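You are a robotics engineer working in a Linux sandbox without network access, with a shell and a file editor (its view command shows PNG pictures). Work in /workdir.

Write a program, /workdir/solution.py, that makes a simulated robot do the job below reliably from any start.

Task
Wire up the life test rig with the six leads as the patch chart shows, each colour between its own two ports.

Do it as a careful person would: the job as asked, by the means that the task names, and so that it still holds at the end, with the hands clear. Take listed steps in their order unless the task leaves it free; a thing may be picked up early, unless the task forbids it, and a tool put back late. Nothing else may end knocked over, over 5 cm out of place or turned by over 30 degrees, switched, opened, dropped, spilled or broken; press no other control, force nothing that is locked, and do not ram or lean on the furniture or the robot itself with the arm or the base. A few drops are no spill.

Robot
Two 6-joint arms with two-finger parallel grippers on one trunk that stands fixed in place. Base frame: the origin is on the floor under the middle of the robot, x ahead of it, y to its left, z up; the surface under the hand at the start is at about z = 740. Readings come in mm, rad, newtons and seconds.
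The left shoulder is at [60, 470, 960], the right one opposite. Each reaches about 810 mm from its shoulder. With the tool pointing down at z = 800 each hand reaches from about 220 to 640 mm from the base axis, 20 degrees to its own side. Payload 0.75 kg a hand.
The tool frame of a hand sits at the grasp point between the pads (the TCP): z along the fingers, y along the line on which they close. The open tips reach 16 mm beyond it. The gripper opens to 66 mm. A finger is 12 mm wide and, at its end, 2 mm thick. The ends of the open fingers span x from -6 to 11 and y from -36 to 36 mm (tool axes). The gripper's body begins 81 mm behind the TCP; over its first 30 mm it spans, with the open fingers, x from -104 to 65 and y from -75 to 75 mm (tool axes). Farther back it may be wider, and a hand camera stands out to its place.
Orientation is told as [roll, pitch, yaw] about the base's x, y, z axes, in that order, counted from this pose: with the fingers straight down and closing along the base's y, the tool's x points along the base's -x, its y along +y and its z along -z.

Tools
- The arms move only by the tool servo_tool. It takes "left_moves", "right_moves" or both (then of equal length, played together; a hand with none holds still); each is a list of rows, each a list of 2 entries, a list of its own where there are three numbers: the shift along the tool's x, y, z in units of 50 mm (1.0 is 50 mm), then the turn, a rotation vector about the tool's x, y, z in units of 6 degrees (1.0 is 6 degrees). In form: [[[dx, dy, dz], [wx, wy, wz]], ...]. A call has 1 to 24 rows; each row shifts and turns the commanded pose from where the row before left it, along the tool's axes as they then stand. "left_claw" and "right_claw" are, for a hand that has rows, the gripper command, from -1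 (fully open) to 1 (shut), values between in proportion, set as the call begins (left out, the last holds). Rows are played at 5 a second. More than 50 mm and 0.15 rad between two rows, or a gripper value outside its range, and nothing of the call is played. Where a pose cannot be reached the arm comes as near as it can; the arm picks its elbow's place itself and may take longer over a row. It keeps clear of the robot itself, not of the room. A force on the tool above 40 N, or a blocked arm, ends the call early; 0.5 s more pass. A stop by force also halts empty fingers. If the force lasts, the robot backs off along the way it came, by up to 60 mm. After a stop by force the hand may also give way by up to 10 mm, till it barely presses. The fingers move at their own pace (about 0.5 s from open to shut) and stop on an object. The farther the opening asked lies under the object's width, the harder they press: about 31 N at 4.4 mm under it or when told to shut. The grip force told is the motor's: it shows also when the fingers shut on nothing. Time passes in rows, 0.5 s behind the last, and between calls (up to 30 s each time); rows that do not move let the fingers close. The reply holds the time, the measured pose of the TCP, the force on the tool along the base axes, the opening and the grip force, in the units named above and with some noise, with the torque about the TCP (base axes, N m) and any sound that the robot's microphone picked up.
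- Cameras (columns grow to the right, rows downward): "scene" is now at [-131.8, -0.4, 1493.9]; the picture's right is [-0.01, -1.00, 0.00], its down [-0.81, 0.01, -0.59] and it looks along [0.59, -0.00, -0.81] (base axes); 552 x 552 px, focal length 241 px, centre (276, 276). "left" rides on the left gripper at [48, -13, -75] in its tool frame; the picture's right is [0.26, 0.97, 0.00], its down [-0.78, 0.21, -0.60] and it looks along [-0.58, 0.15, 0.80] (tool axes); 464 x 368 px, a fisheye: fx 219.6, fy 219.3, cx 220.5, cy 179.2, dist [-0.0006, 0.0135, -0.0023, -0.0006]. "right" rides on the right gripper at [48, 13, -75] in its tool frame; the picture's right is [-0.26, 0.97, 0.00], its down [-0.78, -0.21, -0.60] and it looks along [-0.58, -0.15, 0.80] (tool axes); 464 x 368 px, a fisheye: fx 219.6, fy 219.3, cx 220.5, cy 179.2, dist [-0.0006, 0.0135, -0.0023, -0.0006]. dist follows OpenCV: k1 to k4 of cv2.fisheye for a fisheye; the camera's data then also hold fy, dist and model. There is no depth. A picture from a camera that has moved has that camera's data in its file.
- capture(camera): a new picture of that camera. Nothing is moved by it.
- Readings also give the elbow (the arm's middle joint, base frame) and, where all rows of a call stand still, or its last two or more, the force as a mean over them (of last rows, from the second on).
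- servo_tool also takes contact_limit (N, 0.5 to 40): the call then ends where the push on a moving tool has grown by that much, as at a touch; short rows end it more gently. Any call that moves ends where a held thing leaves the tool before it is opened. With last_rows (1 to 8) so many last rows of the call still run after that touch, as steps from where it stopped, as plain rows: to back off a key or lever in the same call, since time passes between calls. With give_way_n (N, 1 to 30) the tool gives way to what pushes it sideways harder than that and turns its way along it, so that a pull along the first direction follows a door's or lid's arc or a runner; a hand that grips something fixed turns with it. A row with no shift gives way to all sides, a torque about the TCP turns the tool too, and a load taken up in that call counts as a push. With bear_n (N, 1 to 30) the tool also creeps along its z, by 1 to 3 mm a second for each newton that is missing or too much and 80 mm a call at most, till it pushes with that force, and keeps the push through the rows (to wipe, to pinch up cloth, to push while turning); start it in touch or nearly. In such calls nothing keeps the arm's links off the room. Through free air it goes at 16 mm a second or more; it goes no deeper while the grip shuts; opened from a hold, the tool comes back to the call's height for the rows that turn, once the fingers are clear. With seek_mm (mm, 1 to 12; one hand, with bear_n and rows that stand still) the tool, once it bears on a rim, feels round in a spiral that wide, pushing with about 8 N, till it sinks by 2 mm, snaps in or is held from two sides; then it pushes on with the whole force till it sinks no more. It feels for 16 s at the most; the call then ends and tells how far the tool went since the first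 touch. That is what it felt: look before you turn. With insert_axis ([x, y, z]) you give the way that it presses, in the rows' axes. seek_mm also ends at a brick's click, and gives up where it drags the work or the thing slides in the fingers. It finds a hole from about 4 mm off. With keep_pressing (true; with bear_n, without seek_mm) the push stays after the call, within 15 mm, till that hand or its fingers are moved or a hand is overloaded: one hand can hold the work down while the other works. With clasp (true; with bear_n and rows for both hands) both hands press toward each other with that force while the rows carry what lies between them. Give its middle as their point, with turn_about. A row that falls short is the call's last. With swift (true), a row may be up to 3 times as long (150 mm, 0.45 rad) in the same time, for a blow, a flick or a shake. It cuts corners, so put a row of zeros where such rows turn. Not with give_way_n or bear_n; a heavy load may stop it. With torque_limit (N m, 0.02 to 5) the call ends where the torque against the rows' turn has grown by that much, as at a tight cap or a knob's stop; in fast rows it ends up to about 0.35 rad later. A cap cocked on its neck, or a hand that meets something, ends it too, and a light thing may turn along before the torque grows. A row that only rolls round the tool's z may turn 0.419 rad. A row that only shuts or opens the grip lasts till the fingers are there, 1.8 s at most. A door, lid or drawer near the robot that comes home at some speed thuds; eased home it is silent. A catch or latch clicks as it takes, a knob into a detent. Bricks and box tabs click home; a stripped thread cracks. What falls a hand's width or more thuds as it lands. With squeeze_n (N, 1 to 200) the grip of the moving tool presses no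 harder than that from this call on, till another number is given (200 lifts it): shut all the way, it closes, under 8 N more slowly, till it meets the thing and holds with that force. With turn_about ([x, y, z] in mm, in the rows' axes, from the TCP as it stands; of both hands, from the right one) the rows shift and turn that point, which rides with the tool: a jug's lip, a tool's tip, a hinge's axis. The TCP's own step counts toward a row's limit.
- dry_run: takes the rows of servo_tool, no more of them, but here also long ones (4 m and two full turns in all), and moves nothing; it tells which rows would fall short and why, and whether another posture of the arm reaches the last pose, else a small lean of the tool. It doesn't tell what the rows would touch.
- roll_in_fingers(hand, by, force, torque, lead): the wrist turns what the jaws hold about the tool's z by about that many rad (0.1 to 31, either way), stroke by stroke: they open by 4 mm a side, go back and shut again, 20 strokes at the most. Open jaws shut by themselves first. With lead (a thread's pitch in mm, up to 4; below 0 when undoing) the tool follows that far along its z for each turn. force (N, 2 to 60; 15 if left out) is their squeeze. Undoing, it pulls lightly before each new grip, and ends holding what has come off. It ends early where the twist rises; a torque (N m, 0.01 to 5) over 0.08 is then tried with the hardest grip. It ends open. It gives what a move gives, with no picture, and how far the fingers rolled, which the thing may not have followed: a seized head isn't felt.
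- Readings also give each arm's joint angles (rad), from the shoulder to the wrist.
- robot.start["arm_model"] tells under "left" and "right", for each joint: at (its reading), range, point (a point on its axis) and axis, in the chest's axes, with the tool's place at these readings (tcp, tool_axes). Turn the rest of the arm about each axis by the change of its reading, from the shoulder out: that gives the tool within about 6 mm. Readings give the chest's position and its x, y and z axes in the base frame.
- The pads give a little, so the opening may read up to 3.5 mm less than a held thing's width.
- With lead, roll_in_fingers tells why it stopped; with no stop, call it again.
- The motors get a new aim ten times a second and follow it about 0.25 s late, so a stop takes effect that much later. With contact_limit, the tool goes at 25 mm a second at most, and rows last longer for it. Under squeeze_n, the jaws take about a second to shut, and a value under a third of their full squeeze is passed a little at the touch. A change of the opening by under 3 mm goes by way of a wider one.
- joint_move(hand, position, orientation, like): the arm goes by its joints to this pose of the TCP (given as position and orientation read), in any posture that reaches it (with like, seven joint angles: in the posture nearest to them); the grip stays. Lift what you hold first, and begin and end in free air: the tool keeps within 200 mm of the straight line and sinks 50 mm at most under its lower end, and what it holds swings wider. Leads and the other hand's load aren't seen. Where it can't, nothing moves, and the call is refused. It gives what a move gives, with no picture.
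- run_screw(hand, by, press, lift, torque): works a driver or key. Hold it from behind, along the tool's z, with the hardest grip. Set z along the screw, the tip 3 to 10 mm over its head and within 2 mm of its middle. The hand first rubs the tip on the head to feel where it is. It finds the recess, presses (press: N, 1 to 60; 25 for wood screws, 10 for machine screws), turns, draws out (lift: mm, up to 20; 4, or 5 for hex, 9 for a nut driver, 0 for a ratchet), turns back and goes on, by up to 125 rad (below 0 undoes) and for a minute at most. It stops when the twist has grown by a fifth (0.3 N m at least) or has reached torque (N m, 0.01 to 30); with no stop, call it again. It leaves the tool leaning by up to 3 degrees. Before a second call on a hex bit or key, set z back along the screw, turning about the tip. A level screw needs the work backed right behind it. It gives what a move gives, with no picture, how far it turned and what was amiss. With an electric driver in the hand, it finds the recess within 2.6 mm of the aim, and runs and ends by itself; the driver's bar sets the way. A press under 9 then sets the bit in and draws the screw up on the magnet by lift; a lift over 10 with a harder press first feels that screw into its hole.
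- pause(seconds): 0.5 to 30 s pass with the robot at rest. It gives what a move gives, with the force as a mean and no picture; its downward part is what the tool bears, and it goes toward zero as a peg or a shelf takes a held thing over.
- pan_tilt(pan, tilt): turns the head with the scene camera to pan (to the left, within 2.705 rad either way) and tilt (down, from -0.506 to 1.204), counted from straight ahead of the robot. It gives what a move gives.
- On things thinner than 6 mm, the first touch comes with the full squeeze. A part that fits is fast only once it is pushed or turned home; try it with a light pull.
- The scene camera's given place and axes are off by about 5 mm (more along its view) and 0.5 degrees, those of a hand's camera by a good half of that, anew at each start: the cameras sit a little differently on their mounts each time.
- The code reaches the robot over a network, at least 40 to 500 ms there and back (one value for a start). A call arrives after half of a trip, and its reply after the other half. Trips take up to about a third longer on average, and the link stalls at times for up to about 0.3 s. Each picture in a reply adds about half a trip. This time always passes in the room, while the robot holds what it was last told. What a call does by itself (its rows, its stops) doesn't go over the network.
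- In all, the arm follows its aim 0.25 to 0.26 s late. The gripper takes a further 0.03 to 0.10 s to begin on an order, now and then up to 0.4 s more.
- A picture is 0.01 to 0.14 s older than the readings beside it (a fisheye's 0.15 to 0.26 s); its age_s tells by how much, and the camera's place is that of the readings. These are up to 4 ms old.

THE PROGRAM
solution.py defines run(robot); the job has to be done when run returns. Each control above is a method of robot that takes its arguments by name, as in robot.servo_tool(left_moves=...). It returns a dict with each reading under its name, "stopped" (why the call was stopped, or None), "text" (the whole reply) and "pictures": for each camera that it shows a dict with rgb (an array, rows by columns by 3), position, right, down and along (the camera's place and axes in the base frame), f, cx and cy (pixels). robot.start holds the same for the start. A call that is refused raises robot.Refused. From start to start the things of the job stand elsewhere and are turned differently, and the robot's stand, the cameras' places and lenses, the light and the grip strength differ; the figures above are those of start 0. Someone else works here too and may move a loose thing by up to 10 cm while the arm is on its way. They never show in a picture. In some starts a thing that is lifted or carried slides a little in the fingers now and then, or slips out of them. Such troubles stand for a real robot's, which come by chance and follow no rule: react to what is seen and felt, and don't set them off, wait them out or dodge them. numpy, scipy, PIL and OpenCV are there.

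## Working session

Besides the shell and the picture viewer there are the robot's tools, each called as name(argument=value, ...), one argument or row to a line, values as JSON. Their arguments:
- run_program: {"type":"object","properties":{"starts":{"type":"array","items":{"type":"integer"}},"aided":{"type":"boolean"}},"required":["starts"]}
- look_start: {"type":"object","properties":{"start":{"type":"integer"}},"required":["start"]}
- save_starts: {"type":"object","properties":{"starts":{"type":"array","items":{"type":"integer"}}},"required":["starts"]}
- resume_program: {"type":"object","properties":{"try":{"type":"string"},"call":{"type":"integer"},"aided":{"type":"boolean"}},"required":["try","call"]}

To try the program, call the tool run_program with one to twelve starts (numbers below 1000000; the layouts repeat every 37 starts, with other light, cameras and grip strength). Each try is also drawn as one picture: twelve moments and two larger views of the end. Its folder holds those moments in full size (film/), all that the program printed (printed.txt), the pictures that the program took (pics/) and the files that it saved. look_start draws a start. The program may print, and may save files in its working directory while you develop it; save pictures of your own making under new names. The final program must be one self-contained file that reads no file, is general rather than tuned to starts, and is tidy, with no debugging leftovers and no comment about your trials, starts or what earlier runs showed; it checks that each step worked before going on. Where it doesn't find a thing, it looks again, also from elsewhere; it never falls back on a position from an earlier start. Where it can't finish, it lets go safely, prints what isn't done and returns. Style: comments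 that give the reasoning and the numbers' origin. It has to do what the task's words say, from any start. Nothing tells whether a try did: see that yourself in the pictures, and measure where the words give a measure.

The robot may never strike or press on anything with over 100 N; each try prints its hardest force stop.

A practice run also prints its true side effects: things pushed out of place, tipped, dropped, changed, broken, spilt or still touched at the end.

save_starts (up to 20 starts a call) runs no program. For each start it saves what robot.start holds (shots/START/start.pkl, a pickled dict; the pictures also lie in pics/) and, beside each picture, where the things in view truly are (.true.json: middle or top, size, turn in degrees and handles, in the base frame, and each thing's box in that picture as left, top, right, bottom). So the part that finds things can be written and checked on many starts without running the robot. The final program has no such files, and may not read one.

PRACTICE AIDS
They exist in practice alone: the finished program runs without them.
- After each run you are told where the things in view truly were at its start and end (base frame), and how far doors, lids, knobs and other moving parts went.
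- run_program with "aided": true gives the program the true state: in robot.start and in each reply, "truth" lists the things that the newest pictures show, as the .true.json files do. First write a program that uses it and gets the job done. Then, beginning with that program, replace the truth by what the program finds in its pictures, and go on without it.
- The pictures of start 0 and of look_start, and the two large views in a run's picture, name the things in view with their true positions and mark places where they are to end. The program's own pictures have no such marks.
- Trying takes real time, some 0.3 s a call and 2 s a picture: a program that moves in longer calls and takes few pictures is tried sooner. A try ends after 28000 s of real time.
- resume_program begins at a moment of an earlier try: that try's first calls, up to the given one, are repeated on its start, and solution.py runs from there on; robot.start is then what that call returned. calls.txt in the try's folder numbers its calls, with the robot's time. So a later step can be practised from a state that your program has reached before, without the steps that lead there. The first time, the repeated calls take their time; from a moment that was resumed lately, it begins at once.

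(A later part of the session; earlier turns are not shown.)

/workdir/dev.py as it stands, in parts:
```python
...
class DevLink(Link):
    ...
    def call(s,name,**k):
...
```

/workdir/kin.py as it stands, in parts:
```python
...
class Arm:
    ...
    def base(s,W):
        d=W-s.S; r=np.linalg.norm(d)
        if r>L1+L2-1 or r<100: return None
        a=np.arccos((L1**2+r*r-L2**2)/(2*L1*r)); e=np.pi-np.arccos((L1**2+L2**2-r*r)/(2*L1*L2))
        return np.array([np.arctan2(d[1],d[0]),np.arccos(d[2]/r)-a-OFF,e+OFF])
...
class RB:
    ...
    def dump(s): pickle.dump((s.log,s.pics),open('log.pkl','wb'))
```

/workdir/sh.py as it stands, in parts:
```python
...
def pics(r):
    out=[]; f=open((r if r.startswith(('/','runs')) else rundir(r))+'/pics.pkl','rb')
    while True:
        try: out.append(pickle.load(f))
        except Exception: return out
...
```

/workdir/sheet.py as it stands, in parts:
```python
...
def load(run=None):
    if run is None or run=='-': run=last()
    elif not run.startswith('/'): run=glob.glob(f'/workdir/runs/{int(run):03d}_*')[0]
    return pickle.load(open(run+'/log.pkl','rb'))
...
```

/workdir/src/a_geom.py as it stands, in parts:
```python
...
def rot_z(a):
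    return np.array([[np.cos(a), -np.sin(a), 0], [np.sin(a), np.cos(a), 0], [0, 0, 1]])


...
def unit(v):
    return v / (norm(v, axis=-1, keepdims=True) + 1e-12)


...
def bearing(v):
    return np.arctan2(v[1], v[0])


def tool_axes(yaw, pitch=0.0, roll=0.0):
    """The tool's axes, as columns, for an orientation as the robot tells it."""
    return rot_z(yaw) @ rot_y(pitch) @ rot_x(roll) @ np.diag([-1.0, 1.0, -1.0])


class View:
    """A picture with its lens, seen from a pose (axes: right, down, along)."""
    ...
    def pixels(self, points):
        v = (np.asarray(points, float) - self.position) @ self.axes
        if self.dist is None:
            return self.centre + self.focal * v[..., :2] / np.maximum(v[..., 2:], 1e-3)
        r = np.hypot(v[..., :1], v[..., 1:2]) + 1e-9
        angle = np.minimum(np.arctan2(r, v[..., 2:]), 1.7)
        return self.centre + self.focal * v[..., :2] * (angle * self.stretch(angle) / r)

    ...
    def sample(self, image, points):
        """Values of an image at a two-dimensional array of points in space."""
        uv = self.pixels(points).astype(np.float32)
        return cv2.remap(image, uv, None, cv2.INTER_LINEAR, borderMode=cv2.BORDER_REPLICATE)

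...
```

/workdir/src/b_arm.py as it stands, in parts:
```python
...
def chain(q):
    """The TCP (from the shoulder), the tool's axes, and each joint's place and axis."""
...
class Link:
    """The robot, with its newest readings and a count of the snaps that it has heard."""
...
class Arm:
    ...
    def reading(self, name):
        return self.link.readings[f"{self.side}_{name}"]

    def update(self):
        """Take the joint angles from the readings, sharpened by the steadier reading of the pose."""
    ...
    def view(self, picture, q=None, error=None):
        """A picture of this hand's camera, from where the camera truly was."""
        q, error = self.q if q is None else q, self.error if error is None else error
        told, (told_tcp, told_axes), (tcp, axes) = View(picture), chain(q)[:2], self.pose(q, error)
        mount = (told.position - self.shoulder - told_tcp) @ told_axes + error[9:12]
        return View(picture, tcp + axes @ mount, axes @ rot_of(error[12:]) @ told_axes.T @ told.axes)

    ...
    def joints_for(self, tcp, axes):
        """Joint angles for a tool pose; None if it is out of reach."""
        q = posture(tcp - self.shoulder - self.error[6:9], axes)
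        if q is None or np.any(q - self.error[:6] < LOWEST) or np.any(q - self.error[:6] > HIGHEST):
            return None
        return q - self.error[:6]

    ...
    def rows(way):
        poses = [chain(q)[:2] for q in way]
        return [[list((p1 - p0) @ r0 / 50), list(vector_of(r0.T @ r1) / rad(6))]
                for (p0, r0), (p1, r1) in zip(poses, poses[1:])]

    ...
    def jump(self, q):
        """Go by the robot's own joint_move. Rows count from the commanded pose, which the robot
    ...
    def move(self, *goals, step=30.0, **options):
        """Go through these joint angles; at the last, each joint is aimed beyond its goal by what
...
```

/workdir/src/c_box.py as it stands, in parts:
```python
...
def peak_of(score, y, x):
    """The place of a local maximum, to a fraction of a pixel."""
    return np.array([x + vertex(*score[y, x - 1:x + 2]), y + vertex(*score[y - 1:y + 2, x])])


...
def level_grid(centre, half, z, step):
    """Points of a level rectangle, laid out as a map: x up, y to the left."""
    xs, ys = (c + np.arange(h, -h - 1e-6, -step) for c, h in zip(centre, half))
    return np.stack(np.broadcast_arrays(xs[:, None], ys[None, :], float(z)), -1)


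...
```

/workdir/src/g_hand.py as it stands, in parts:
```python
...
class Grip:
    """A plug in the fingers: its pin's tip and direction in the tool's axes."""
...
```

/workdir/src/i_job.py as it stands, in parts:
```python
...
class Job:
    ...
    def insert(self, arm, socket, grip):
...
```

View /workdir/v/a.png

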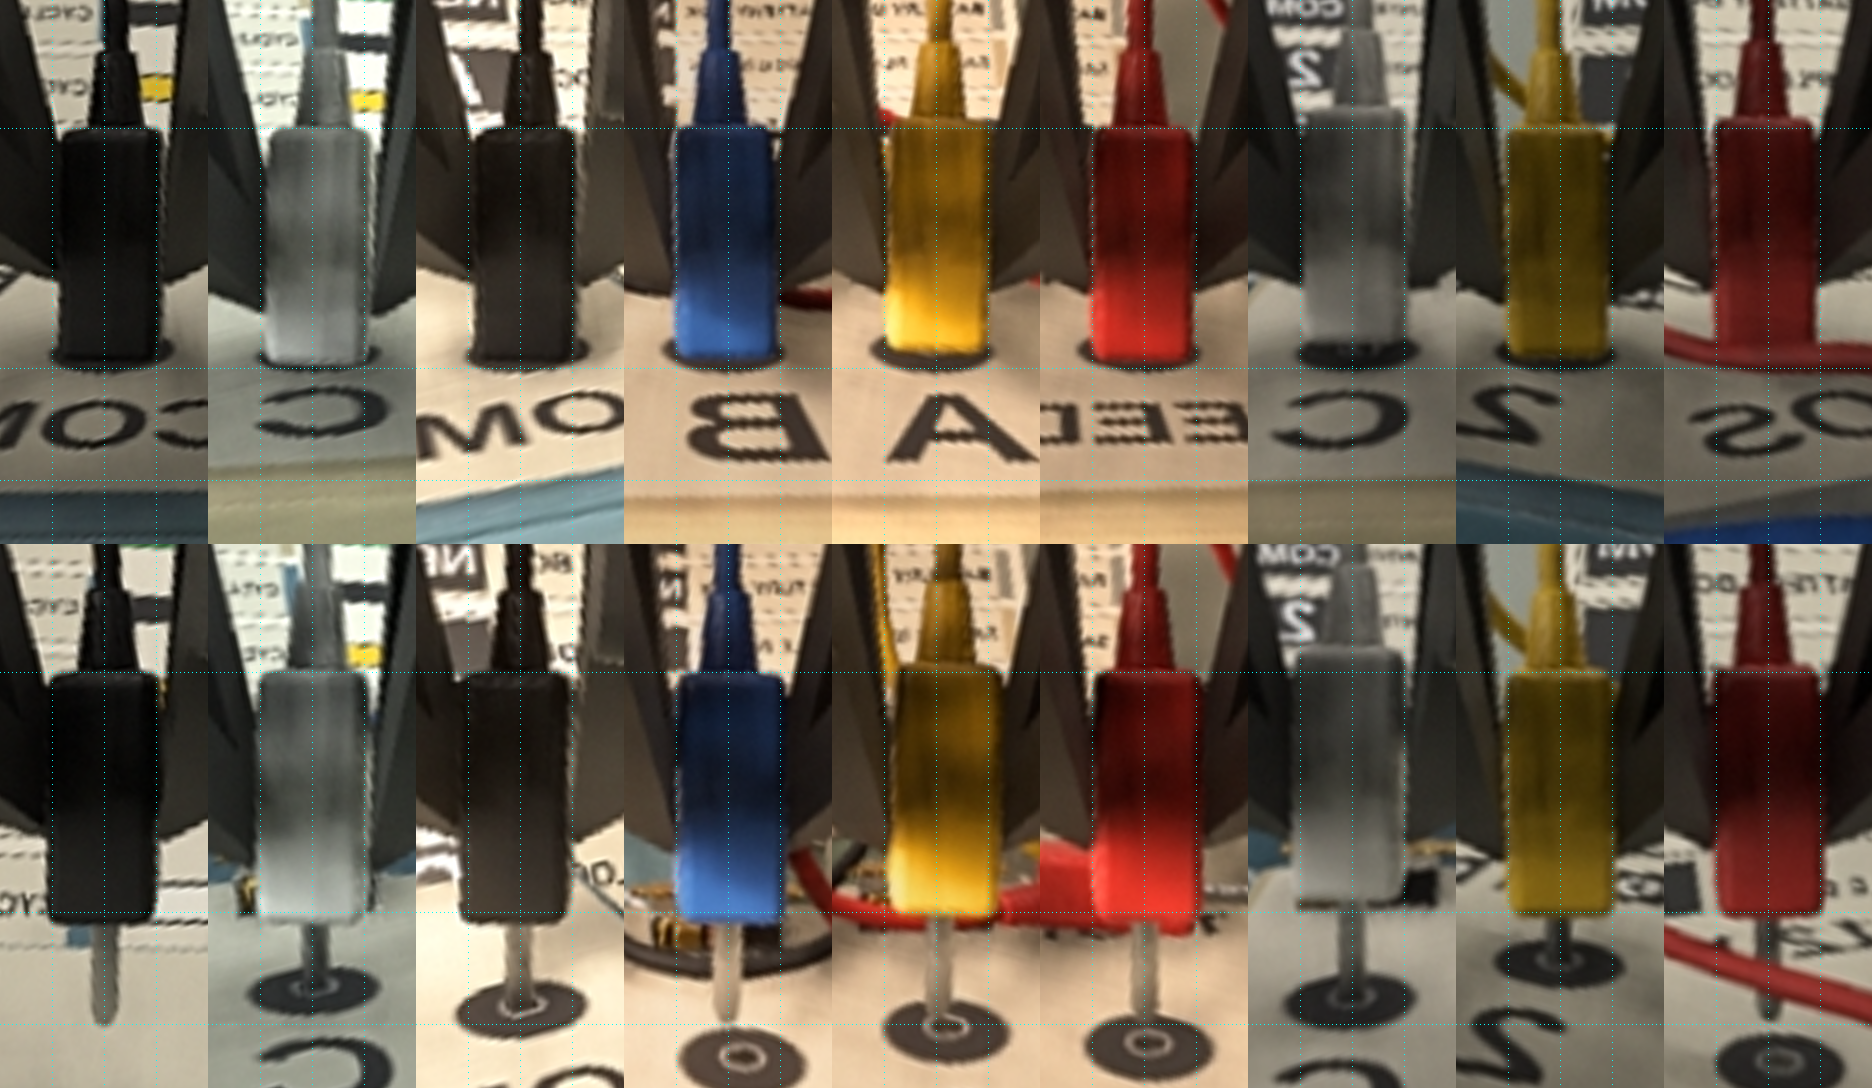

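```bash
cd /workdir && cat > solution.py <<'E'
import sys; sys.path.insert(0,'/workdir')
from dev import *
def run(robot):
    link=Link(robot); A=[Arm(link,'left'),Arm(link,'right')]; R=[]
    for a in A: a.jump(a.joints_for(np.array([290.,-500*a.sign,1020]),tool_axes(0)))
    Q=[np.array([-.45,.50,1.5,1.3,.7,-1.9]),np.array([.45,.85,.9,-.87,.58,1.09])]
    def rec(tag):
        for a in A: a.update()
        R.append((tag,link.readings['clock'],[(a.aim.copy(),a.q.copy(),a.reading('joint angles'),a.reading('position'),a.reading('orientation'),a.reading('ft_force')) for a in A]))
        pickle.dump(R,open('raw.pkl','wb'))
    def both(tag,offs):
        offs=np.array(offs,float)/1000
        link.call('servo_tool',**{a.side+'_moves':a.rows([a.aim]+[q+o for o in offs]) for a,q in zip(A,Q)})
        for a,q in zip(A,Q): a.aim=q+offs[-1]
        rec(tag)
    for a,q in zip(A,Q):
        a.move(q-[0,0.3,0,0,0,0]); a.move(q-[0,.05,0.03,0,0,0]); a.move(q)
    mid=np.array([0,-25,-4,0,0,0.]); both('mid',[mid])
    for _ in range(6): link.call('pause',seconds=0.5); rec('pause')
    for _ in range(6): both('zero',[mid])
    for k in range(8): both('tiny',[mid+[0,0.3*(k%2),0,0,0,0]])
    back=np.array([-14,0,-26,0,0,0.]); fw=np.array([3,0,6,0,0,0.])
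    for _ in range(9): both('V1',[mid+back]*2+[mid+fw])
    for _ in range(9): both('V2',[mid+back]*2+[mid+fw+back*t for t in(.6,.4,.2,0)])
    for _ in range(9): both('V3',[mid+back*t for t in(1,-.7,.5,-.3,0)])
    bw=np.array([-14,0,-26,0,-25,0.])
    for _ in range(9): both('V4',[mid+bw*t for t in(1,1,0)])
    up=np.array([0,-60,-4,0,0,0.]); dn=np.array([0,-7,-4,0,0,0.])
    for _ in range(9): both('V5',[up,up,mid,(mid+dn)/2,dn])
    for _ in range(9): both('V6',[up+back,up+back,mid+fw+back*.3,(mid+dn)/2+fw,dn+fw])
    for _ in range(7):
        both('V7a',[up+back,up+back,mid+fw]); both('V7b',[dn+fw*.3+[0,t,0,0,0,0] for t in(-10,-6,-3,0)])
E
```

```text
(no output)
```

run_program(
  starts=[4,6,9,12],
  aided=true,
)

```text
start 4: the program crashed; ended at 105 s after 75 calls; force stops 0; side effects: none; picture: runs/024_start4/film.png
truly, at the start (base frame, mm): red lead middle [377.0, 360.0, 743.0]; red plug middle [249.0, 349.0, 746.0], turned -76.0 degrees; red plug middle [258.0, 312.0, 746.0], turned -76.0 degrees; green lead middle [407.0, -409.0, 743.0]; green plug middle [283.0, -380.0, 746.0], turned -95.0 degrees; green plug middle [280.0, -418.0, 746.0], turned -95.0 degrees; black lead middle [370.0, -126.0, 743.0]; black plug middle [248.0, -111.0, 746.0], turned -53.0 degrees; black plug middle [271.0, -141.0, 746.0], turned -53.0 degrees; yellow lead middle [358.0, 492.0, 743.0]; yellow plug middle [230.0, 488.0, 746.0], turned -80.0 degrees; yellow plug middle [237.0, 450.0, 746.0], turned -80.0 degrees; blue lead middle [549.0, 244.0, 743.0]; blue plug middle [425.0, 276.0, 746.0], turned -96.0 degrees; blue plug middle [421.0, 239.0, 746.0], turned -96.0 degrees; white lead middle [451.0, -323.0, 743.0]
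truly, at the end (base frame, mm): red lead middle [377.0, 360.0, 743.0]; red plug middle [249.0, 349.0, 746.0], turned -76.0 degrees; red plug middle [258.0, 312.0, 746.0], turned -76.0 degrees; green lead middle [407.0, -409.0, 743.0]; green plug middle [283.0, -380.0, 746.0], turned -95.0 degrees; green plug middle [280.0, -418.0, 746.0], turned -95.0 degrees; black lead middle [370.0, -126.0, 743.0]; black plug middle [248.0, -111.0, 746.0], turned -53.0 degrees; black plug middle [271.0, -141.0, 746.0], turned -53.0 degrees; yellow lead middle [358.0, 492.0, 743.0]; yellow plug middle [230.0, 488.0, 746.0], turned -80.0 degrees; yellow plug middle [237.0, 450.0, 746.0], turned -80.0 degrees; blue lead middle [549.0, 244.0, 743.0]; blue plug middle [425.0, 276.0, 746.0], turned -96.0 degrees; blue plug middle [421.0, 239.0, 746.0], turned -96.0 degrees; white lead middle [451.0, -323.0, 743.0]
Traceback (most recent call last):
  File "solution.py", line 30, in run
    for _ in range(9): both('V6',[up+back,up+back,mid+fw+back*.3,(mid+dn)/2+fw,dn+fw])
                       ~~~~^^^^^^^^^^^^^^^^^^^^^^^^^^^^^^^^^^^^^^^^^^^^^^^^^^^^^^^^^^^
  File "solution.py", line 13, in both
    link.call('servo_tool',**{a.side+'_moves':a.rows([a.aim]+[q+o for o in offs]) for a,q in zip(A,Q)})
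    ~~~~~~~~~^^^^^^^^^^^^^^^^^^^^^^^^^^^^^^^^^^^^^^^^^^^^^^^^^^^^^^^^^^^^^^^^^^^^^^^^^^^^^^^^^^^^^^^^^^
  File "/workdir/src/b_arm.py", line 58, in call
    raise Trouble(f"the robot refused {name}: {refusal}") from None
dev.Trouble: the robot refused servo_tool: row 1 steps farther than a row can; nothing moved

start 6: the program crashed; ended at 116 s after 75 calls; force stops 0; side effects: none; picture: runs/024_start6/film.png
truly, at the start (base frame, mm): red lead middle [445.0, 419.0, 743.0]; red plug middle [334.0, 482.0, 746.0], turned -111.0 degrees; red plug middle [320.0, 447.0, 746.0], turned -111.0 degrees; green lead middle [423.0, -289.0, 743.0]; green plug middle [320.0, -213.0, 746.0], turned -118.0 degrees; green plug middle [302.0, -247.0, 746.0], turned -118.0 degrees; black lead middle [480.0, -75.0, 743.0]; black plug middle [354.0, -56.0, 746.0], turned -61.0 degrees; black plug middle [373.0, -89.0, 746.0], turned -61.0 degrees; yellow lead middle [571.0, 519.0, 743.0]; yellow plug middle [452.0, 568.0, 746.0], turned -104.0 degrees; yellow plug middle [443.0, 531.0, 746.0], turned -104.0 degrees; blue lead middle [499.0, 339.0, 743.0]; blue plug middle [375.0, 369.0, 746.0], turned -95.0 degrees; blue plug middle [372.0, 331.0, 746.0], turned -95.0 degrees; white lead middle [573.0, -190.0, 743.0]
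truly, at the end (base frame, mm): red lead middle [445.0, 419.0, 743.0]; red plug middle [334.0, 482.0, 746.0], turned -111.0 degrees; red plug middle [320.0, 447.0, 746.0], turned -111.0 degrees; green lead middle [423.0, -289.0, 743.0]; green plug middle [320.0, -213.0, 746.0], turned -118.0 degrees; green plug middle [302.0, -247.0, 746.0], turned -118.0 degrees; black lead middle [480.0, -75.0, 743.0]; black plug middle [354.0, -56.0, 746.0], turned -61.0 degrees; black plug middle [373.0, -89.0, 746.0], turned -61.0 degrees; yellow lead middle [571.0, 519.0, 743.0]; yellow plug middle [452.0, 568.0, 746.0], turned -104.0 degrees; yellow plug middle [443.0, 531.0, 746.0], turned -104.0 degrees; blue lead middle [499.0, 339.0, 743.0]; blue plug middle [375.0, 369.0, 746.0], turned -95.0 degrees; blue plug middle [372.0, 331.0, 746.0], turned -95.0 degrees; white lead middle [573.0, -190.0, 743.0]
Traceback (most recent call last):
  File "solution.py", line 30, in run
    for _ in range(9): both('V6',[up+back,up+back,mid+fw+back*.3,(mid+dn)/2+fw,dn+fw])
                       ~~~~^^^^^^^^^^^^^^^^^^^^^^^^^^^^^^^^^^^^^^^^^^^^^^^^^^^^^^^^^^^
  File "solution.py", line 13, in both
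    link.call('servo_tool',**{a.side+'_moves':a.rows([a.aim]+[q+o for o in offs]) for a,q in zip(A,Q)})
    ~~~~~~~~~^^^^^^^^^^^^^^^^^^^^^^^^^^^^^^^^^^^^^^^^^^^^^^^^^^^^^^^^^^^^^^^^^^^^^^^^^^^^^^^^^^^^^^^^^^
  File "/workdir/src/b_arm.py", line 58, in call
    raise Trouble(f"the robot refused {name}: {refusal}") from None
dev.Trouble: the robot refused servo_tool: row 1 steps farther than a row can; nothing moved

start 9: the program crashed; ended at 119 s after 75 calls; force stops 0; side effects: none; picture: runs/024_start9/film.png
truly, at the start (base frame, mm): red lead middle [378.0, 381.0, 743.0]; red plug middle [265.0, 417.0, 746.0], turned -117.0 degrees; red plug middle [248.0, 383.0, 746.0], turned -117.0 degrees; green lead middle [568.0, -310.0, 743.0]; green plug middle [440.0, -318.0, 746.0], turned -77.0 degrees; green plug middle [448.0, -356.0, 746.0], turned -77.0 degrees; black lead middle [437.0, -166.0, 743.0]; black plug middle [335.0, -92.0, 746.0], turned -123.0 degrees; black plug middle [314.0, -124.0, 746.0], turned -123.0 degrees; yellow lead middle [405.0, 520.0, 743.0]; yellow plug middle [277.0, 534.0, 746.0], turned -88.0 degrees; yellow plug middle [278.0, 496.0, 746.0], turned -88.0 degrees; blue lead middle [457.0, 338.0, 743.0]; blue plug middle [330.0, 352.0, 746.0], turned -88.0 degrees; blue plug middle [331.0, 314.0, 746.0], turned -88.0 degrees; white lead middle [589.0, -242.0, 743.0]
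truly, at the end (base frame, mm): red lead middle [378.0, 381.0, 743.0]; red plug middle [265.0, 417.0, 746.0], turned -117.0 degrees; red plug middle [248.0, 383.0, 746.0], turned -117.0 degrees; green lead middle [568.0, -310.0, 743.0]; green plug middle [440.0, -318.0, 746.0], turned -77.0 degrees; green plug middle [448.0, -356.0, 746.0], turned -77.0 degrees; black lead middle [437.0, -166.0, 743.0]; black plug middle [335.0, -92.0, 746.0], turned -123.0 degrees; black plug middle [314.0, -124.0, 746.0], turned -123.0 degrees; yellow lead middle [405.0, 520.0, 743.0]; yellow plug middle [277.0, 534.0, 746.0], turned -88.0 degrees; yellow plug middle [278.0, 496.0, 746.0], turned -88.0 degrees; blue lead middle [457.0, 338.0, 743.0]; blue plug middle [330.0, 352.0, 746.0], turned -88.0 degrees; blue plug middle [331.0, 314.0, 746.0], turned -88.0 degrees; white lead middle [589.0, -242.0, 743.0]
Traceback (most recent call last):
  File "solution.py", line 30, in run
    for _ in range(9): both('V6',[up+back,up+back,mid+fw+back*.3,(mid+dn)/2+fw,dn+fw])
                       ~~~~^^^^^^^^^^^^^^^^^^^^^^^^^^^^^^^^^^^^^^^^^^^^^^^^^^^^^^^^^^^
  File "solution.py", line 13, in both
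    link.call('servo_tool',**{a.side+'_moves':a.rows([a.aim]+[q+o for o in offs]) for a,q in zip(A,Q)})
    ~~~~~~~~~^^^^^^^^^^^^^^^^^^^^^^^^^^^^^^^^^^^^^^^^^^^^^^^^^^^^^^^^^^^^^^^^^^^^^^^^^^^^^^^^^^^^^^^^^^
  File "/workdir/src/b_arm.py", line 58, in call
    raise Trouble(f"the robot refused {name}: {refusal}") from None
dev.Trouble: the robot refused servo_tool: row 1 steps farther than a row can; nothing moved

start 12: the program crashed; ended at 108 s after 75 calls; force stops 0; side effects: none; picture: runs/024_start12/film.png
truly, at the start (base frame, mm): red lead middle [480.0, 429.0, 743.0]; red plug middle [364.0, 483.0, 746.0], turned -106.0 degrees; red plug middle [353.0, 447.0, 746.0], turned -106.0 degrees; green lead middle [470.0, -242.0, 743.0]; green plug middle [342.0, -247.0, 746.0], turned -81.0 degrees; green plug middle [349.0, -285.0, 746.0], turned -78.0 degrees; black lead middle [571.0, -100.0, 743.0]; black plug middle [460.0, -49.0, 746.0], turned -63.0 degrees; black plug middle [477.0, -83.0, 746.0], turned -63.0 degrees; yellow lead middle [617.0, 478.0, 743.0]; yellow plug middle [491.0, 504.0, 746.0], turned -93.0 degrees; yellow plug middle [489.0, 466.0, 746.0], turned -93.0 degrees; blue lead middle [475.0, 280.0, 743.0]; blue plug middle [356.0, 282.0, 746.0], turned -100.0 degrees; blue plug middle [349.0, 245.0, 746.0], turned -100.0 degrees; white lead middle [544.0, -201.0, 744.0]
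truly, at the end (base frame, mm): red lead middle [480.0, 429.0, 743.0]; red plug middle [364.0, 483.0, 746.0], turned -106.0 degrees; red plug middle [353.0, 447.0, 746.0], turned -106.0 degrees; green lead middle [470.0, -242.0, 743.0]; green plug middle [342.0, -247.0, 746.0], turned -81.0 degrees; green plug middle [349.0, -285.0, 746.0], turned -78.0 degrees; black lead middle [571.0, -100.0, 743.0]; black plug middle [460.0, -49.0, 746.0], turned -63.0 degrees; black plug middle [477.0, -83.0, 746.0], turned -63.0 degrees; yellow lead middle [617.0, 478.0, 743.0]; yellow plug middle [491.0, 504.0, 746.0], turned -93.0 degrees; yellow plug middle [489.0, 466.0, 746.0], turned -93.0 degrees; blue lead middle [475.0, 280.0, 743.0]; blue plug middle [356.0, 282.0, 746.0], turned -100.0 degrees; blue plug middle [349.0, 245.0, 746.0], turned -100.0 degrees; white lead middle [544.0, -201.0, 744.0]
Traceback (most recent call last):
  File "solution.py", line 30, in run
    for _ in range(9): both('V6',[up+back,up+back,mid+fw+back*.3,(mid+dn)/2+fw,dn+fw])
                       ~~~~^^^^^^^^^^^^^^^^^^^^^^^^^^^^^^^^^^^^^^^^^^^^^^^^^^^^^^^^^^^
  File "solution.py", line 13, in both
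    link.call('servo_tool',**{a.side+'_moves':a.rows([a.aim]+[q+o for o in offs]) for a,q in zip(A,Q)})
    ~~~~~~~~~^^^^^^^^^^^^^^^^^^^^^^^^^^^^^^^^^^^^^^^^^^^^^^^^^^^^^^^^^^^^^^^^^^^^^^^^^^^^^^^^^^^^^^^^^^
  File "/workdir/src/b_arm.py", line 58, in call
    raise Trouble(f"the robot refused {name}: {refusal}") from None
dev.Trouble: the robot refused servo_tool: row 1 steps farther than a row can; nothing moved
```

```bash
cd /workdir && cat > t_raw.py <<'E'
from dev import *
import sys
tip=np.array([25.5,0,28.3])
for d in sorted(glob.glob(f'runs/{int(sys.argv[1]):03d}_*')):
    R=pickle.load(open(d+'/raw.pkl','rb'))
    if d.endswith('start4') and len(sys.argv)>2:
        for t,c,x in R[:24]: print(t,c,x[1][2],x[1][3],x[1][4],x[1][5])
    for k in (0,1):
        s=d[-7:]+' '+'LR'[k]
        for tag in dict.fromkeys(r[0] for r in R):
            X=[r[2][k] for r in R if r[0]==tag][1:]
            if len(X)<3: continue
            P=np.array([chain(x[1])[0]+chain(x[1])[1]@tip for x in X]); a=bearing(P[0]); P=P@rot_z(a)
            s+=f' | {tag} '+' '.join('%.1f'%v for v in P.std(0,ddof=1))
        print(s)
        if len(sys.argv)>2:
          for tag in ('V1','V2','V3','V4','V5'):
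            X=[r[2][k] for r in R if r[0]==tag][1:]
            L=np.array([x[0]-x[1] for x in X])*1000
            if d.endswith(('start4','start9')): print('     ',tag,'lead',L.mean(0).round(1),'sd',L.std(0).round(1))
E
python3 t_raw.py 24 v
```

```text
start12 L | pause 0.1 0.0 0.1 | zero 0.1 0.0 0.2 | tiny 0.2 0.0 0.4 | V1 1.0 0.5 1.9 | V2 0.6 1.0 1.0 | V3 0.4 0.5 0.9 | V4 0.7 0.6 1.2 | V5 0.4 0.4 1.4
start12 R | pause 0.1 0.2 0.3 | zero 0.1 0.0 0.0 | tiny 0.0 0.1 0.1 | V1 0.7 0.6 1.9 | V2 0.8 0.4 1.8 | V3 0.5 0.4 1.8 | V4 0.9 0.5 2.8 | V5 0.6 0.9 1.1
mid 19.3 [0.449, 0.85, 0.0, 0.909, -0.864, 0.585, 1.087] [735.9, -238.0, 955.6] [0.065, -1.037, -0.136] [-12.6, -7.9, -1.6]
pause 20.3 [0.449, 0.85, 0.0, 0.909, -0.864, 0.585, 1.087] [736.0, -237.9, 956.0] [0.066, -1.038, -0.138] [-11.4, -7.3, -2.4]
pause 21.4 [0.449, 0.85, 0.0, 0.908, -0.864, 0.585, 1.087] [736.2, -237.8, 956.4] [0.068, -1.038, -0.138] [-10.6, -5.7, -2.7]
pause 22.5 [0.449, 0.85, 0.0, 0.908, -0.864, 0.585, 1.087] [736.3, -237.7, 956.8] [0.068, -1.038, -0.14] [-9.1, -5.8, -1.9]
pause 23.5 [0.449, 0.85, 0.0, 0.906, -0.864, 0.585, 1.087] [736.3, -237.2, 957.2] [0.07, -1.04, -0.14] [-8.2, -4.4, -1.3]
pause 24.6 [0.449, 0.85, 0.0, 0.906, -0.862, 0.585, 1.087] [736.3, -237.1, 957.5] [0.07, -1.04, -0.14] [-7.4, -4.7, -1.7]
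pause 25.7 [0.449, 0.85, 0.0, 0.904, -0.862, 0.585, 1.087] [736.4, -237.1, 957.7] [0.07, -1.04, -0.141] [-7.1, -4.2, -1.1]
zero 26.4 [0.449, 0.85, 0.0, 0.904, -0.862, 0.585, 1.087] [736.3, -237.2, 957.9] [0.07, -1.04, -0.141] [-6.3, -3.9, -1.3]
zero 27.2 [0.449, 0.85, 0.0, 0.904, -0.862, 0.585, 1.087] [736.3, -237.2, 958.1] [0.072, -1.04, -0.141] [-5.3, -3.5, -1.5]
zero 28.0 [0.449, 0.85, 0.0, 0.904, -0.862, 0.586, 1.087] [736.3, -237.1, 958.2] [0.071, -1.042, -0.141] [-5.3, -3.1, 0.1]
zero 28.8 [0.449, 0.85, 0.0, 0.904, -0.862, 0.586, 1.087] [736.4, -237.1, 958.3] [0.071, -1.042, -0.141] [-4.1, -2.8, -1.4]
zero 29.6 [0.449, 0.85, 0.0, 0.902, -0.862, 0.586, 1.087] [736.4, -237.1, 958.4] [0.071, -1.042, -0.141] [-3.6, -2.7, -0.2]
zero 30.4 [0.449, 0.85, 0.0, 0.902, -0.862, 0.586, 1.087] [736.5, -237.0, 958.5] [0.071, -1.042, -0.141] [-3.8, -3.2, -0.6]
tiny 31.1 [0.449, 0.85, 0.0, 0.902, -0.862, 0.586, 1.087] [736.5, -237.0, 958.6] [0.071, -1.042, -0.143] [-3.8, -1.8, 0.1]
tiny 31.9 [0.449, 0.85, 0.0, 0.902, -0.862, 0.586, 1.087] [736.5, -237.0, 958.7] [0.071, -1.042, -0.143] [-3.4, -1.9, -0.7]
tiny 32.7 [0.449, 0.85, 0.0, 0.902, -0.86, 0.588, 1.084] [736.4, -237.0, 958.5] [0.07, -1.04, -0.14] [-9.5, -6.4, -1.8]
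tiny 33.5 [0.449, 0.85, 0.0, 0.901, -0.857, 0.588, 1.079] [736.3, -236.8, 958.5] [0.066, -1.04, -0.136] [-14.8, -8.2, -2.3]
tiny 34.3 [0.449, 0.85, 0.0, 0.901, -0.857, 0.588, 1.079] [736.4, -236.8, 958.8] [0.068, -1.04, -0.136] [-1.1, -1.9, 0.1]
tiny 35.0 [0.45, 0.85, 0.0, 0.901, -0.857, 0.588, 1.079] [736.4, -236.8, 958.8] [0.068, -1.04, -0.136] [-0.5, -0.2, -0.1]
tiny 35.9 [0.45, 0.85, 0.0, 0.901, -0.857, 0.588, 1.079] [736.4, -236.7, 958.9] [0.068, -1.04, -0.136] [-0.1, -0.1, 0.3]
tiny 36.7 [0.45, 0.85, 0.0, 0.901, -0.859, 0.588, 1.079] [736.4, -236.7, 959.0] [0.068, -1.04, -0.138] [-12.5, -7.5, -1.9]
V1 37.9 [0.45, 0.85, 0.0, 0.906, -0.871, 0.581, 1.094] [736.5, -236.4, 958.4] [0.073, -1.045, -0.141] [10.5, 5.9, 1.7]
V1 39.1 [0.45, 0.85, 0.0, 0.904, -0.871, 0.583, 1.096] [736.3, -235.7, 958.8] [0.077, -1.045, -0.145] [3.0, 1.8, 0.1]
V1 40.3 [0.45, 0.85, 0.0, 0.901, -0.866, 0.585, 1.087] [736.8, -236.4, 959.6] [0.072, -1.045, -0.14] [10.1, 5.9, 1.3]
_start4 L | pause 0.2 0.1 0.5 | zero 0.1 0.0 0.1 | tiny 0.0 0.2 0.2 | V1 0.5 0.7 0.7 | V2 0.3 0.4 0.7 | V3 0.4 0.3 0.6 | V4 0.7 0.8 1.3 | V5 0.2 0.3 1.5
      V1 lead [  1.9 -21.9  -1.2   4.9  -0.   -1.2] sd [1.1 0.5 2.7 2.2 1.1 3.2]
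      V2 lead [ -0.4 -20.9  -3.2   1.3   3.5   1.8] sd [1.1 0.6 2.  2.3 2.7 3.9]
      V3 lead [ -3.2 -20.6  -8.7   1.1   5.    6.1] sd [0.4 0.5 1.5 1.6 1.2 2. ]
      V4 lead [ -1.4 -19.9  -2.2   2.7  10.4   3.7] sd [1.2 0.3 3.1 2.3 2.8 2.5]
      V5 lead [-2.3 -5.4 -7.9  2.1  5.3  7.4] sd [0.3 2.1 0.8 3.4 1.6 4.1]
_start4 R | pause 0.2 0.3 0.5 | zero 0.1 0.0 0.2 | tiny 0.1 0.1 0.2 | V1 0.6 0.7 2.3 | V2 0.4 0.6 1.3 | V3 0.5 0.5 1.7 | V4 0.4 0.4 0.9 | V5 0.3 0.6 0.7
      V1 lead [  2.2 -24.5   6.4  -6.2  -4.8   3.5] sd [1.3 0.4 5.6 5.3 3.  6.9]
      V2 lead [  1.3 -25.   12.  -13.   -9.   11.2] sd [1.1 0.5 4.1 4.7 3.8 5.9]
      V3 lead [ -1.5 -26.5  10.  -15.4  -9.3  11.6] sd [0.8 0.6 4.5 3.6 2.3 5.1]
      V4 lead [  1.1 -27.4  11.2 -14.7  -0.4  10.2] sd [1.  0.2 2.7 3.5 3.4 4.4]
      V5 lead [ -1.8 -13.6   8.7 -14.6  -8.3  10.4] sd [1.1 1.2 2.6 3.5 3.3 4.6]
_start6 L | pause 0.1 0.1 0.4 | zero 0.0 0.1 0.2 | tiny 0.2 0.1 0.2 | V1 0.7 0.8 1.2 | V2 0.3 0.8 0.6 | V3 1.0 1.0 1.6 | V4 1.0 0.7 1.7 | V5 0.6 0.2 1.0
_start6 R | pause 0.0 0.1 0.3 | zero 0.1 0.0 0.3 | tiny 0.1 0.2 0.1 | V1 1.5 0.9 3.9 | V2 0.9 0.6 2.4 | V3 0.8 1.2 2.6 | V4 1.2 1.1 3.2 | V5 0.9 0.9 1.5
_start9 L | pause 0.1 0.1 0.4 | zero 0.0 0.1 0.2 | tiny 0.0 0.0 0.1 | V1 0.4 0.3 0.6 | V2 0.7 0.8 1.2 | V3 0.4 1.0 0.7 | V4 0.5 0.8 1.4 | V5 0.4 0.4 0.8
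      V1 lead [  3.  -22.9  -2.7   1.8   1.6   3.8] sd [0.6 0.6 2.6 3.7 1.7 4.7]
      V2 lead [  2.2 -20.8  -4.4   0.2   4.    7.6] sd [1.7 0.4 3.2 3.2 1.7 4. ]
      V3 lead [ -2.1 -20.2 -10.    3.9   4.2   3.7] sd [1.6 0.4 1.6 3.6 0.7 5. ]
      V4 lead [  1.6 -19.6  -5.6   2.4   8.1   6.8] sd [1.8 0.5 3.2 3.1 3.7 4.7]
      V5 lead [-1.3 -3.2 -9.9  1.5  6.4  8.8] sd [0.6 1.7 0.5 3.5 2.4 5.5]
_start9 R | pause 0.0 0.1 0.1 | zero 0.1 0.0 0.0 | tiny 0.2 0.1 0.4 | V1 1.1 1.3 3.2 | V2 0.8 0.6 2.1 | V3 0.4 0.9 1.1 | V4 0.5 0.7 1.9 | V5 0.6 0.6 2.0
      V1 lead [  1.2 -25.6   6.5  -6.8  -4.9   4.8] sd [2.  0.5 7.4 3.6 2.7 5.1]
      V2 lead [  0.5 -25.8  13.8 -11.3  -8.4  10. ] sd [0.9 0.5 6.  5.2 2.7 6.6]
      V3 lead [ -3.4 -27.7  13.6 -16.8 -12.7  12.2] sd [1.2 0.5 2.3 3.5 1.1 4.3]
      V4 lead [  0.2 -28.6  16.9 -15.5  -3.6  11.3] sd [1.4 0.3 4.8 1.9 3.7 2.5]
      V5 lead [ -4.1 -14.1   7.1 -12.8  -7.9   9.5] sd [0.4 3.9 6.7 5.8 4.2 6.9]
```

```bash
cd /workdir && python3 - <<'E'
from sh import *
for r in ('22_4','22_6','22_9','22_12'):
    P=pics(r); S=[p for p in P if p['cam']=='scene'][-1]
    if r=='22_12': print(S['truth'][:3] if isinstance(S['truth'],list) else S['truth'].keys())
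    print(r,[(t['name'][:5],t.get('middle')) for t in S['truth'] if 'plug' in t['name'] and t.get('middle',[0,0,0])[2]>760])
P=pics('22_12')
for i in (79,80,226,227): print(i,[(t['name'][:5],t.get('middle'),t.get('size')) for t in P[i]['truth'] or [] if 'plug' in t['name'] and t['middle'][2]>760])
E
python3 sh.py 1.3 3 22_12 131 134 246 22_9 76 22_6 115 22_12 -1
```

```text
22_4 []
22_6 []
22_9 []
[{'name': 'red lead', 'centre': [552.0, 212.0, 813.0], 'corners': [[616.0, 198.0, 836.0], [547.0, 273.0, 784.0], [460.0, 153.0, 827.0], [466.0, 154.0, 843.0]], 'top_z': 863.0}, {'name': 'red plug', 'centre': [593.0, 229.0, 816.0], 'size': [13.0, 13.0, 54.0], 'yaw': -171.0, 'tilt': 2, 'foot_top_z': [788.0, 843.0]}, {'name': 'red plug', 'centre': [460.0, 153.0, 798.0], 'size': [13.0, 13.0, 54.0], 'yaw': -84.0, 'tilt': 0, 'foot_top_z': [771.0, 825.0]}]
22_12 []Traceback (most recent call last):
  File "<stdin>", line 7, in <module>
KeyError: 'middle'
```

View /workdir/v/a.png

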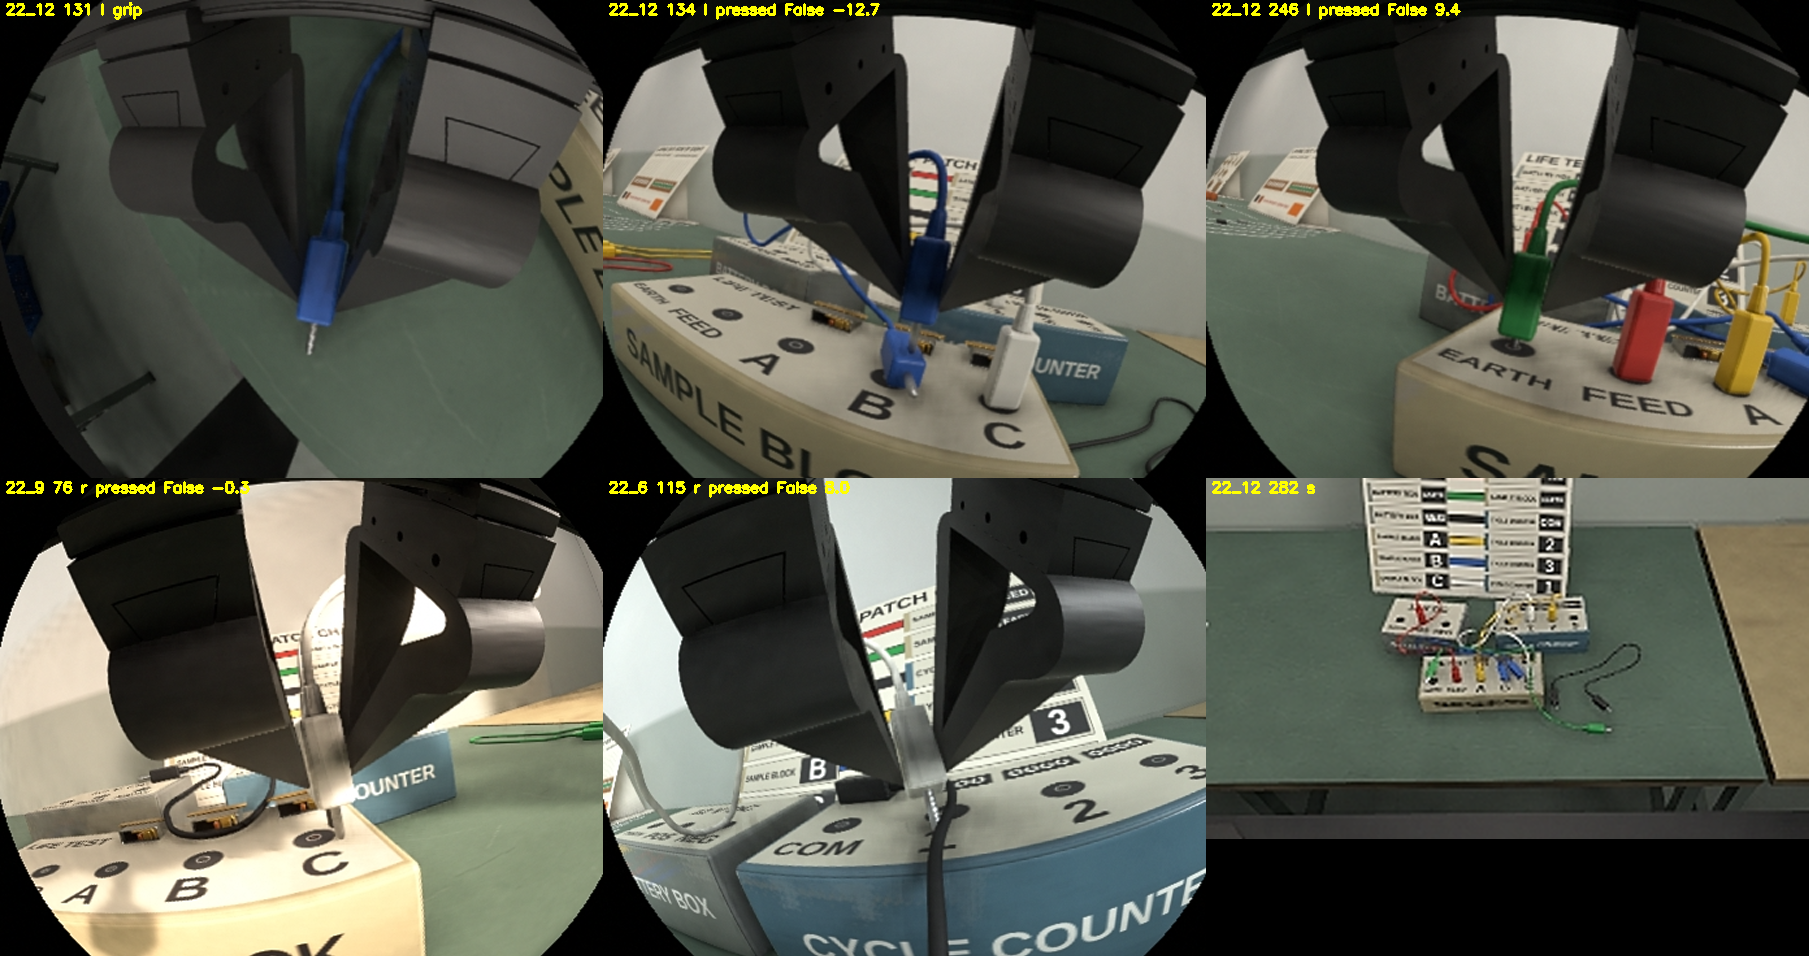

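```bash
cd /workdir && cat > src/h_held.py <<'E'
def held_edges(near):
    """Stretches of a held plug's outline, as seen from the side `near` of the fingers' middle plane.

    Points count along the plug from its tip, across it, and toward the camera; the body's edges are
    rounded by about 1 mm. Gives the points, whether each stretch runs lengthwise, and its weight.
    """
    edges = [((-14.5, a, 6), (-14.5, b, 6), 1.0) for a, b in ((-5, -2), (2, 5))]
    edges += [((-43.7, a, 6), (-43.7, b, 6), 0.6) for a, b in ((-5.3, -4), (4, 5.3))]
    edges += [((-0.2, -0.7, 0), (-0.2, 0.7, 0), 0.7)]
    for side in (-1, 1):
        rim = (6.1 * side, -5 * side * near)
        edges += [((a, *rim), (b, *rim), 0.7) for a, b in ((-16, -22), (-24, -32), (-35, -42))]
        edges += [((-3, 1.8 * side, 0), (-10, 1.8 * side, 0), 1.0), ((-46, 3.3 * side, 0), (-53, 2.6 * side, 0), 0.5)]
    points = np.array([np.linspace(a, b, 7) for a, b, _ in edges])
    return points, points[:, 0, 0] != points[:, -1, 0], np.array([edge[2] for edge in edges])


def measure_grip(view, tcp, axes, grip, slack):
    """Where the plug sits in the fingers, from its outline; `slack` is how far it may lie off, along and
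    across itself. Its distance from the camera stays as it is. Gives the grip and the outline's contrast."""
    frame = np.array([grip.along, [0, 1, 0], unit(np.cross([0, 1, 0], grip.along))])
    points, lengthwise, weights = held_edges(np.sign(((view.position - tcp) @ axes - grip.tip)[1]))
    light = cv2.GaussianBlur(view.rgb.astype(np.float32), (0, 0), 0.7)
    slopes = np.concatenate([cv2.Sobel(light, cv2.CV_32F, 1 - k, k) / 8 for k in (0, 1)], -1)
    step = 0.25
    shifts = level_grid((0, 0), step * np.round(np.add(slack, step) / step), 0, step)
    score = np.zeros(shifts.shape[:2])
    for edge, runs_along, weight in zip(points, lengthwise, weights):
        where = tcp + (grip.tip + (edge + shifts.reshape(-1, 1, 3)) @ frame) @ axes.T
        line = unit(np.diff(view.pixels(where[len(where) // 2, [0, -1]]), axis=0)[0])
        # Slopes are averaged with their signs, so that print behind the plug cancels out.
        slope = np.concatenate([view.sample(slopes[..., k:k + 3], where) for k in (0, 3)], -1).mean(1)
        score += weight * np.sqrt(norm(slope[:, :3] * line[1] - slope[:, 3:] * line[0], axis=1) + 1).reshape(score.shape)
    score /= weights.sum()
    likely = (score * (1 - 0.06 * np.sum((shifts[..., :2] / slack) ** 2, -1)))[1:-1, 1:-1]
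    y, x = np.add(np.unravel_index(likely.argmax(), likely.shape), 1)
    shift = shifts[0, 0] - step * np.r_[peak_of(score, y, x)[::-1], 0]
    return Grip(grip.tip + shift @ frame, grip.along), float(score[y, x])
E
cat > t_held.py <<'E'
from dev import *
H=pickle.load(open('held.pkl','rb'))
G={}
for o in H: G.setdefault((o['run'],o['n']),[]).append(o)
t0=time.time()
for key,L in G.items():
    g=Grip(L[0]['tip']+[0.9,0,-2.9],L[0]['al']); s=f"{key[0]} {L[0]['i']} {L[0]['cam'][0]} {L[0]['col'][:3]}:"; g0=g
    for k,o in enumerate(L[:11]):
        v=View(o['pic'],*o['view'])
        if k==0: g,f=measure_grip(v,o['tcp'],o['ax'],g,(6,3.5)); m=g; base=g0
        else: m,f=measure_grip(v,o['tcp'],o['ax'],g,(8,2)); base=g
        d=m.tip-base.tip
        s+=f" {o['tag'][0].upper() if 'True' in o['tag'] else o['tag'][0]}{d@g.along:.1f},{d[1]:.1f}"+(f"/{f:.0f}" if k<2 else '')
    print(s)
print(time.time()-t0)
E
python3 t_held.py
```

```text
22_4 16 r bla: g0.3,-0.8/4 h-0.0,0.1/7 l-0.3,0.3 p-0.0,-0.0 h-0.5,-0.1 l-0.5,-0.1 p-0.5,-0.1 h0.1,-0.1 l-0.1,-0.1 p-0.2,-0.2 h-0.4,0.2
22_4 42 r bla: g0.7,0.3/3 h-0.7,-0.9/6 l-0.8,-0.9 l-0.9,-0.9 l-0.7,-1.0 p-0.9,-0.7 h-0.5,-0.7 l-0.8,-0.9 p-0.6,-0.9 h-0.6,-0.7 l-0.6,-0.8
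22_6 23 r bla: g-1.4,1.2/4 h0.0,-0.3/7 l0.3,-0.0 l-0.7,-0.2 l-1.0,-0.7 p-1.1,-0.6 h-1.1,-0.5 l-1.3,-0.4 l-0.7,-0.5 p-0.9,-0.5 h-1.3,-0.7
22_6 77 r whi: g-0.8,0.6/7 h-0.0,-0.4/5 l-0.2,-0.2 l-0.2,-0.2 p-0.2,0.3 h-0.7,-1.1 l-0.4,-0.4 l-0.6,-0.2 p-1.0,0.4 h-0.9,-0.5 l-1.1,-0.3
22_6 96 r whi: g-0.8,0.2/6 h-0.0,-0.0/4 l-0.6,-0.1 l-0.5,0.2 l-0.5,0.1 p-1.0,0.3 h-1.1,0.1 l-1.0,0.1 l-0.9,-0.0 l-1.2,0.1 p-1.0,0.3
22_9 14 r bla: g-0.7,-0.7/5 h-0.7,0.8/7 l-0.7,0.7 p-0.7,0.5 h-1.2,0.8 l-0.8,0.5 l-0.7,0.7 l-1.0,0.4 p-1.0,0.6 h-1.1,0.6 l-0.9,0.4
22_9 33 l bla: g-0.3,0.2/4 h-0.8,0.4/5 l-1.0,0.0 l-0.7,0.5 p-0.8,0.0 h-1.0,0.4 l-1.2,0.5 p-1.1,0.0 h-1.2,0.2 l-1.2,0.1 p-1.3,0.1
22_9 71 r whi: g2.9,-1.8/6 h-1.2,-0.0/5 l-0.6,-0.0 l-1.3,-0.1 l-1.2,0.1 p-1.3,0.1 h-1.0,-0.5 l-0.8,-0.0 l-1.4,-0.0 p-1.3,0.0 h-2.1,-0.0
22_9 97 r whi: g-0.9,-0.5/7 h-4.1,0.3/4 l-1.3,0.1 l-1.0,0.5 l-0.9,0.4 p-4.8,0.3 h-3.8,0.2 l-0.7,0.2 l-1.4,0.1 p-1.0,0.5 h-4.4,0.2
22_9 153 l blu: g-0.2,-0.1/5 h-0.2,-0.0/6 l-0.4,0.2 P-0.8,-0.2
22_9 164 l blu: g0.3,-0.6/4 h-1.6,1.0/6 l-1.6,1.2 l-1.4,1.1 l-1.5,1.3 P-1.3,1.4
22_9 173 l yel: g0.4,-0.8/6 h0.1,-0.1/5 l0.0,0.3 P-0.3,0.3
22_9 180 l yel: g-0.6,0.0/5 h-1.0,0.2/5 l-0.9,0.3 P-1.6,0.5
22_9 189 l red: g0.3,0.3/5 h-1.6,-0.4/6 l-0.1,-0.5 P-2.0,-0.7
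22_12 67 r whi: g-1.0,0.3/6 h0.5,-0.3/4 l-0.4,-0.5 p0.6,-0.5 h-0.0,-0.3 l-0.6,-0.3 l0.3,-0.7 l0.0,-0.5 p0.0,-0.4 h-0.0,-0.5 l0.9,-0.5
22_12 85 r whi: g-0.1,-0.2/6 h-0.6,0.1/5 l0.5,-0.2 p0.6,0.0 h-1.1,-0.0 l0.1,-0.1 l0.1,-0.0 p-1.2,0.0 h-1.0,0.1 l0.3,-0.1 l-0.8,0.0
22_12 109 l blu: g-0.5,-1.9/4 h0.3,0.2/4 l0.6,0.2 p0.2,0.5 h0.1,0.3 l0.2,0.5 p-0.1,0.1 h0.3,0.3 l0.3,0.3 p0.0,0.5 h0.2,0.1
22_12 131 l blu: g0.3,-1.4/4 h-1.7,0.1/4 l-1.7,-0.3 p-1.5,-0.4 h-1.7,-0.3 l-1.8,-0.3 l-1.8,-0.3 p-1.1,-0.0 h-1.8,-0.3 l-1.7,-0.1 p-1.6,-0.3
22_12 160 l yel: g0.1,-1.8/5 h-0.5,0.4/5 l-0.5,0.2 l-0.4,0.5 p0.0,-0.0 h-0.3,0.1 l-0.2,0.4 p-0.1,0.1 h-0.4,0.4 l0.0,0.1 P0.7,0.3
22_12 176 l yel: g0.5,-0.9/5 h-1.9,-0.3/5 l-1.1,-0.4 l-0.6,-0.4 p-0.4,-0.3 h-1.6,-0.7 l-2.2,-0.7 l-2.1,-0.6 l-1.9,-0.4 p-1.3,-0.6 h-2.6,-0.7
22_12 204 l red: g-0.2,-1.5/4 h0.4,-0.1/4 l0.6,-0.3 l0.3,-0.1 l0.1,-0.0 p0.3,-0.2 h0.1,-0.0 l0.4,-0.3 l0.5,-0.4 l0.5,-0.1 p0.4,-0.2
22_12 223 l red: g-0.4,-0.8/4 h0.9,-0.4/5 l1.2,-0.9 P0.5,-0.7
22_12 230 r gre: g0.5,0.2/4
22_12 233 l gre: g-0.8,-0.5/4 h2.0,-1.0/4 l0.9,-1.2 l0.9,-1.1 l0.9,-1.2 p1.1,-1.0 h0.8,-1.4 l0.9,-1.0 l1.3,-1.1 p0.8,-1.0 h1.0,-1.1
44.611942529678345
```

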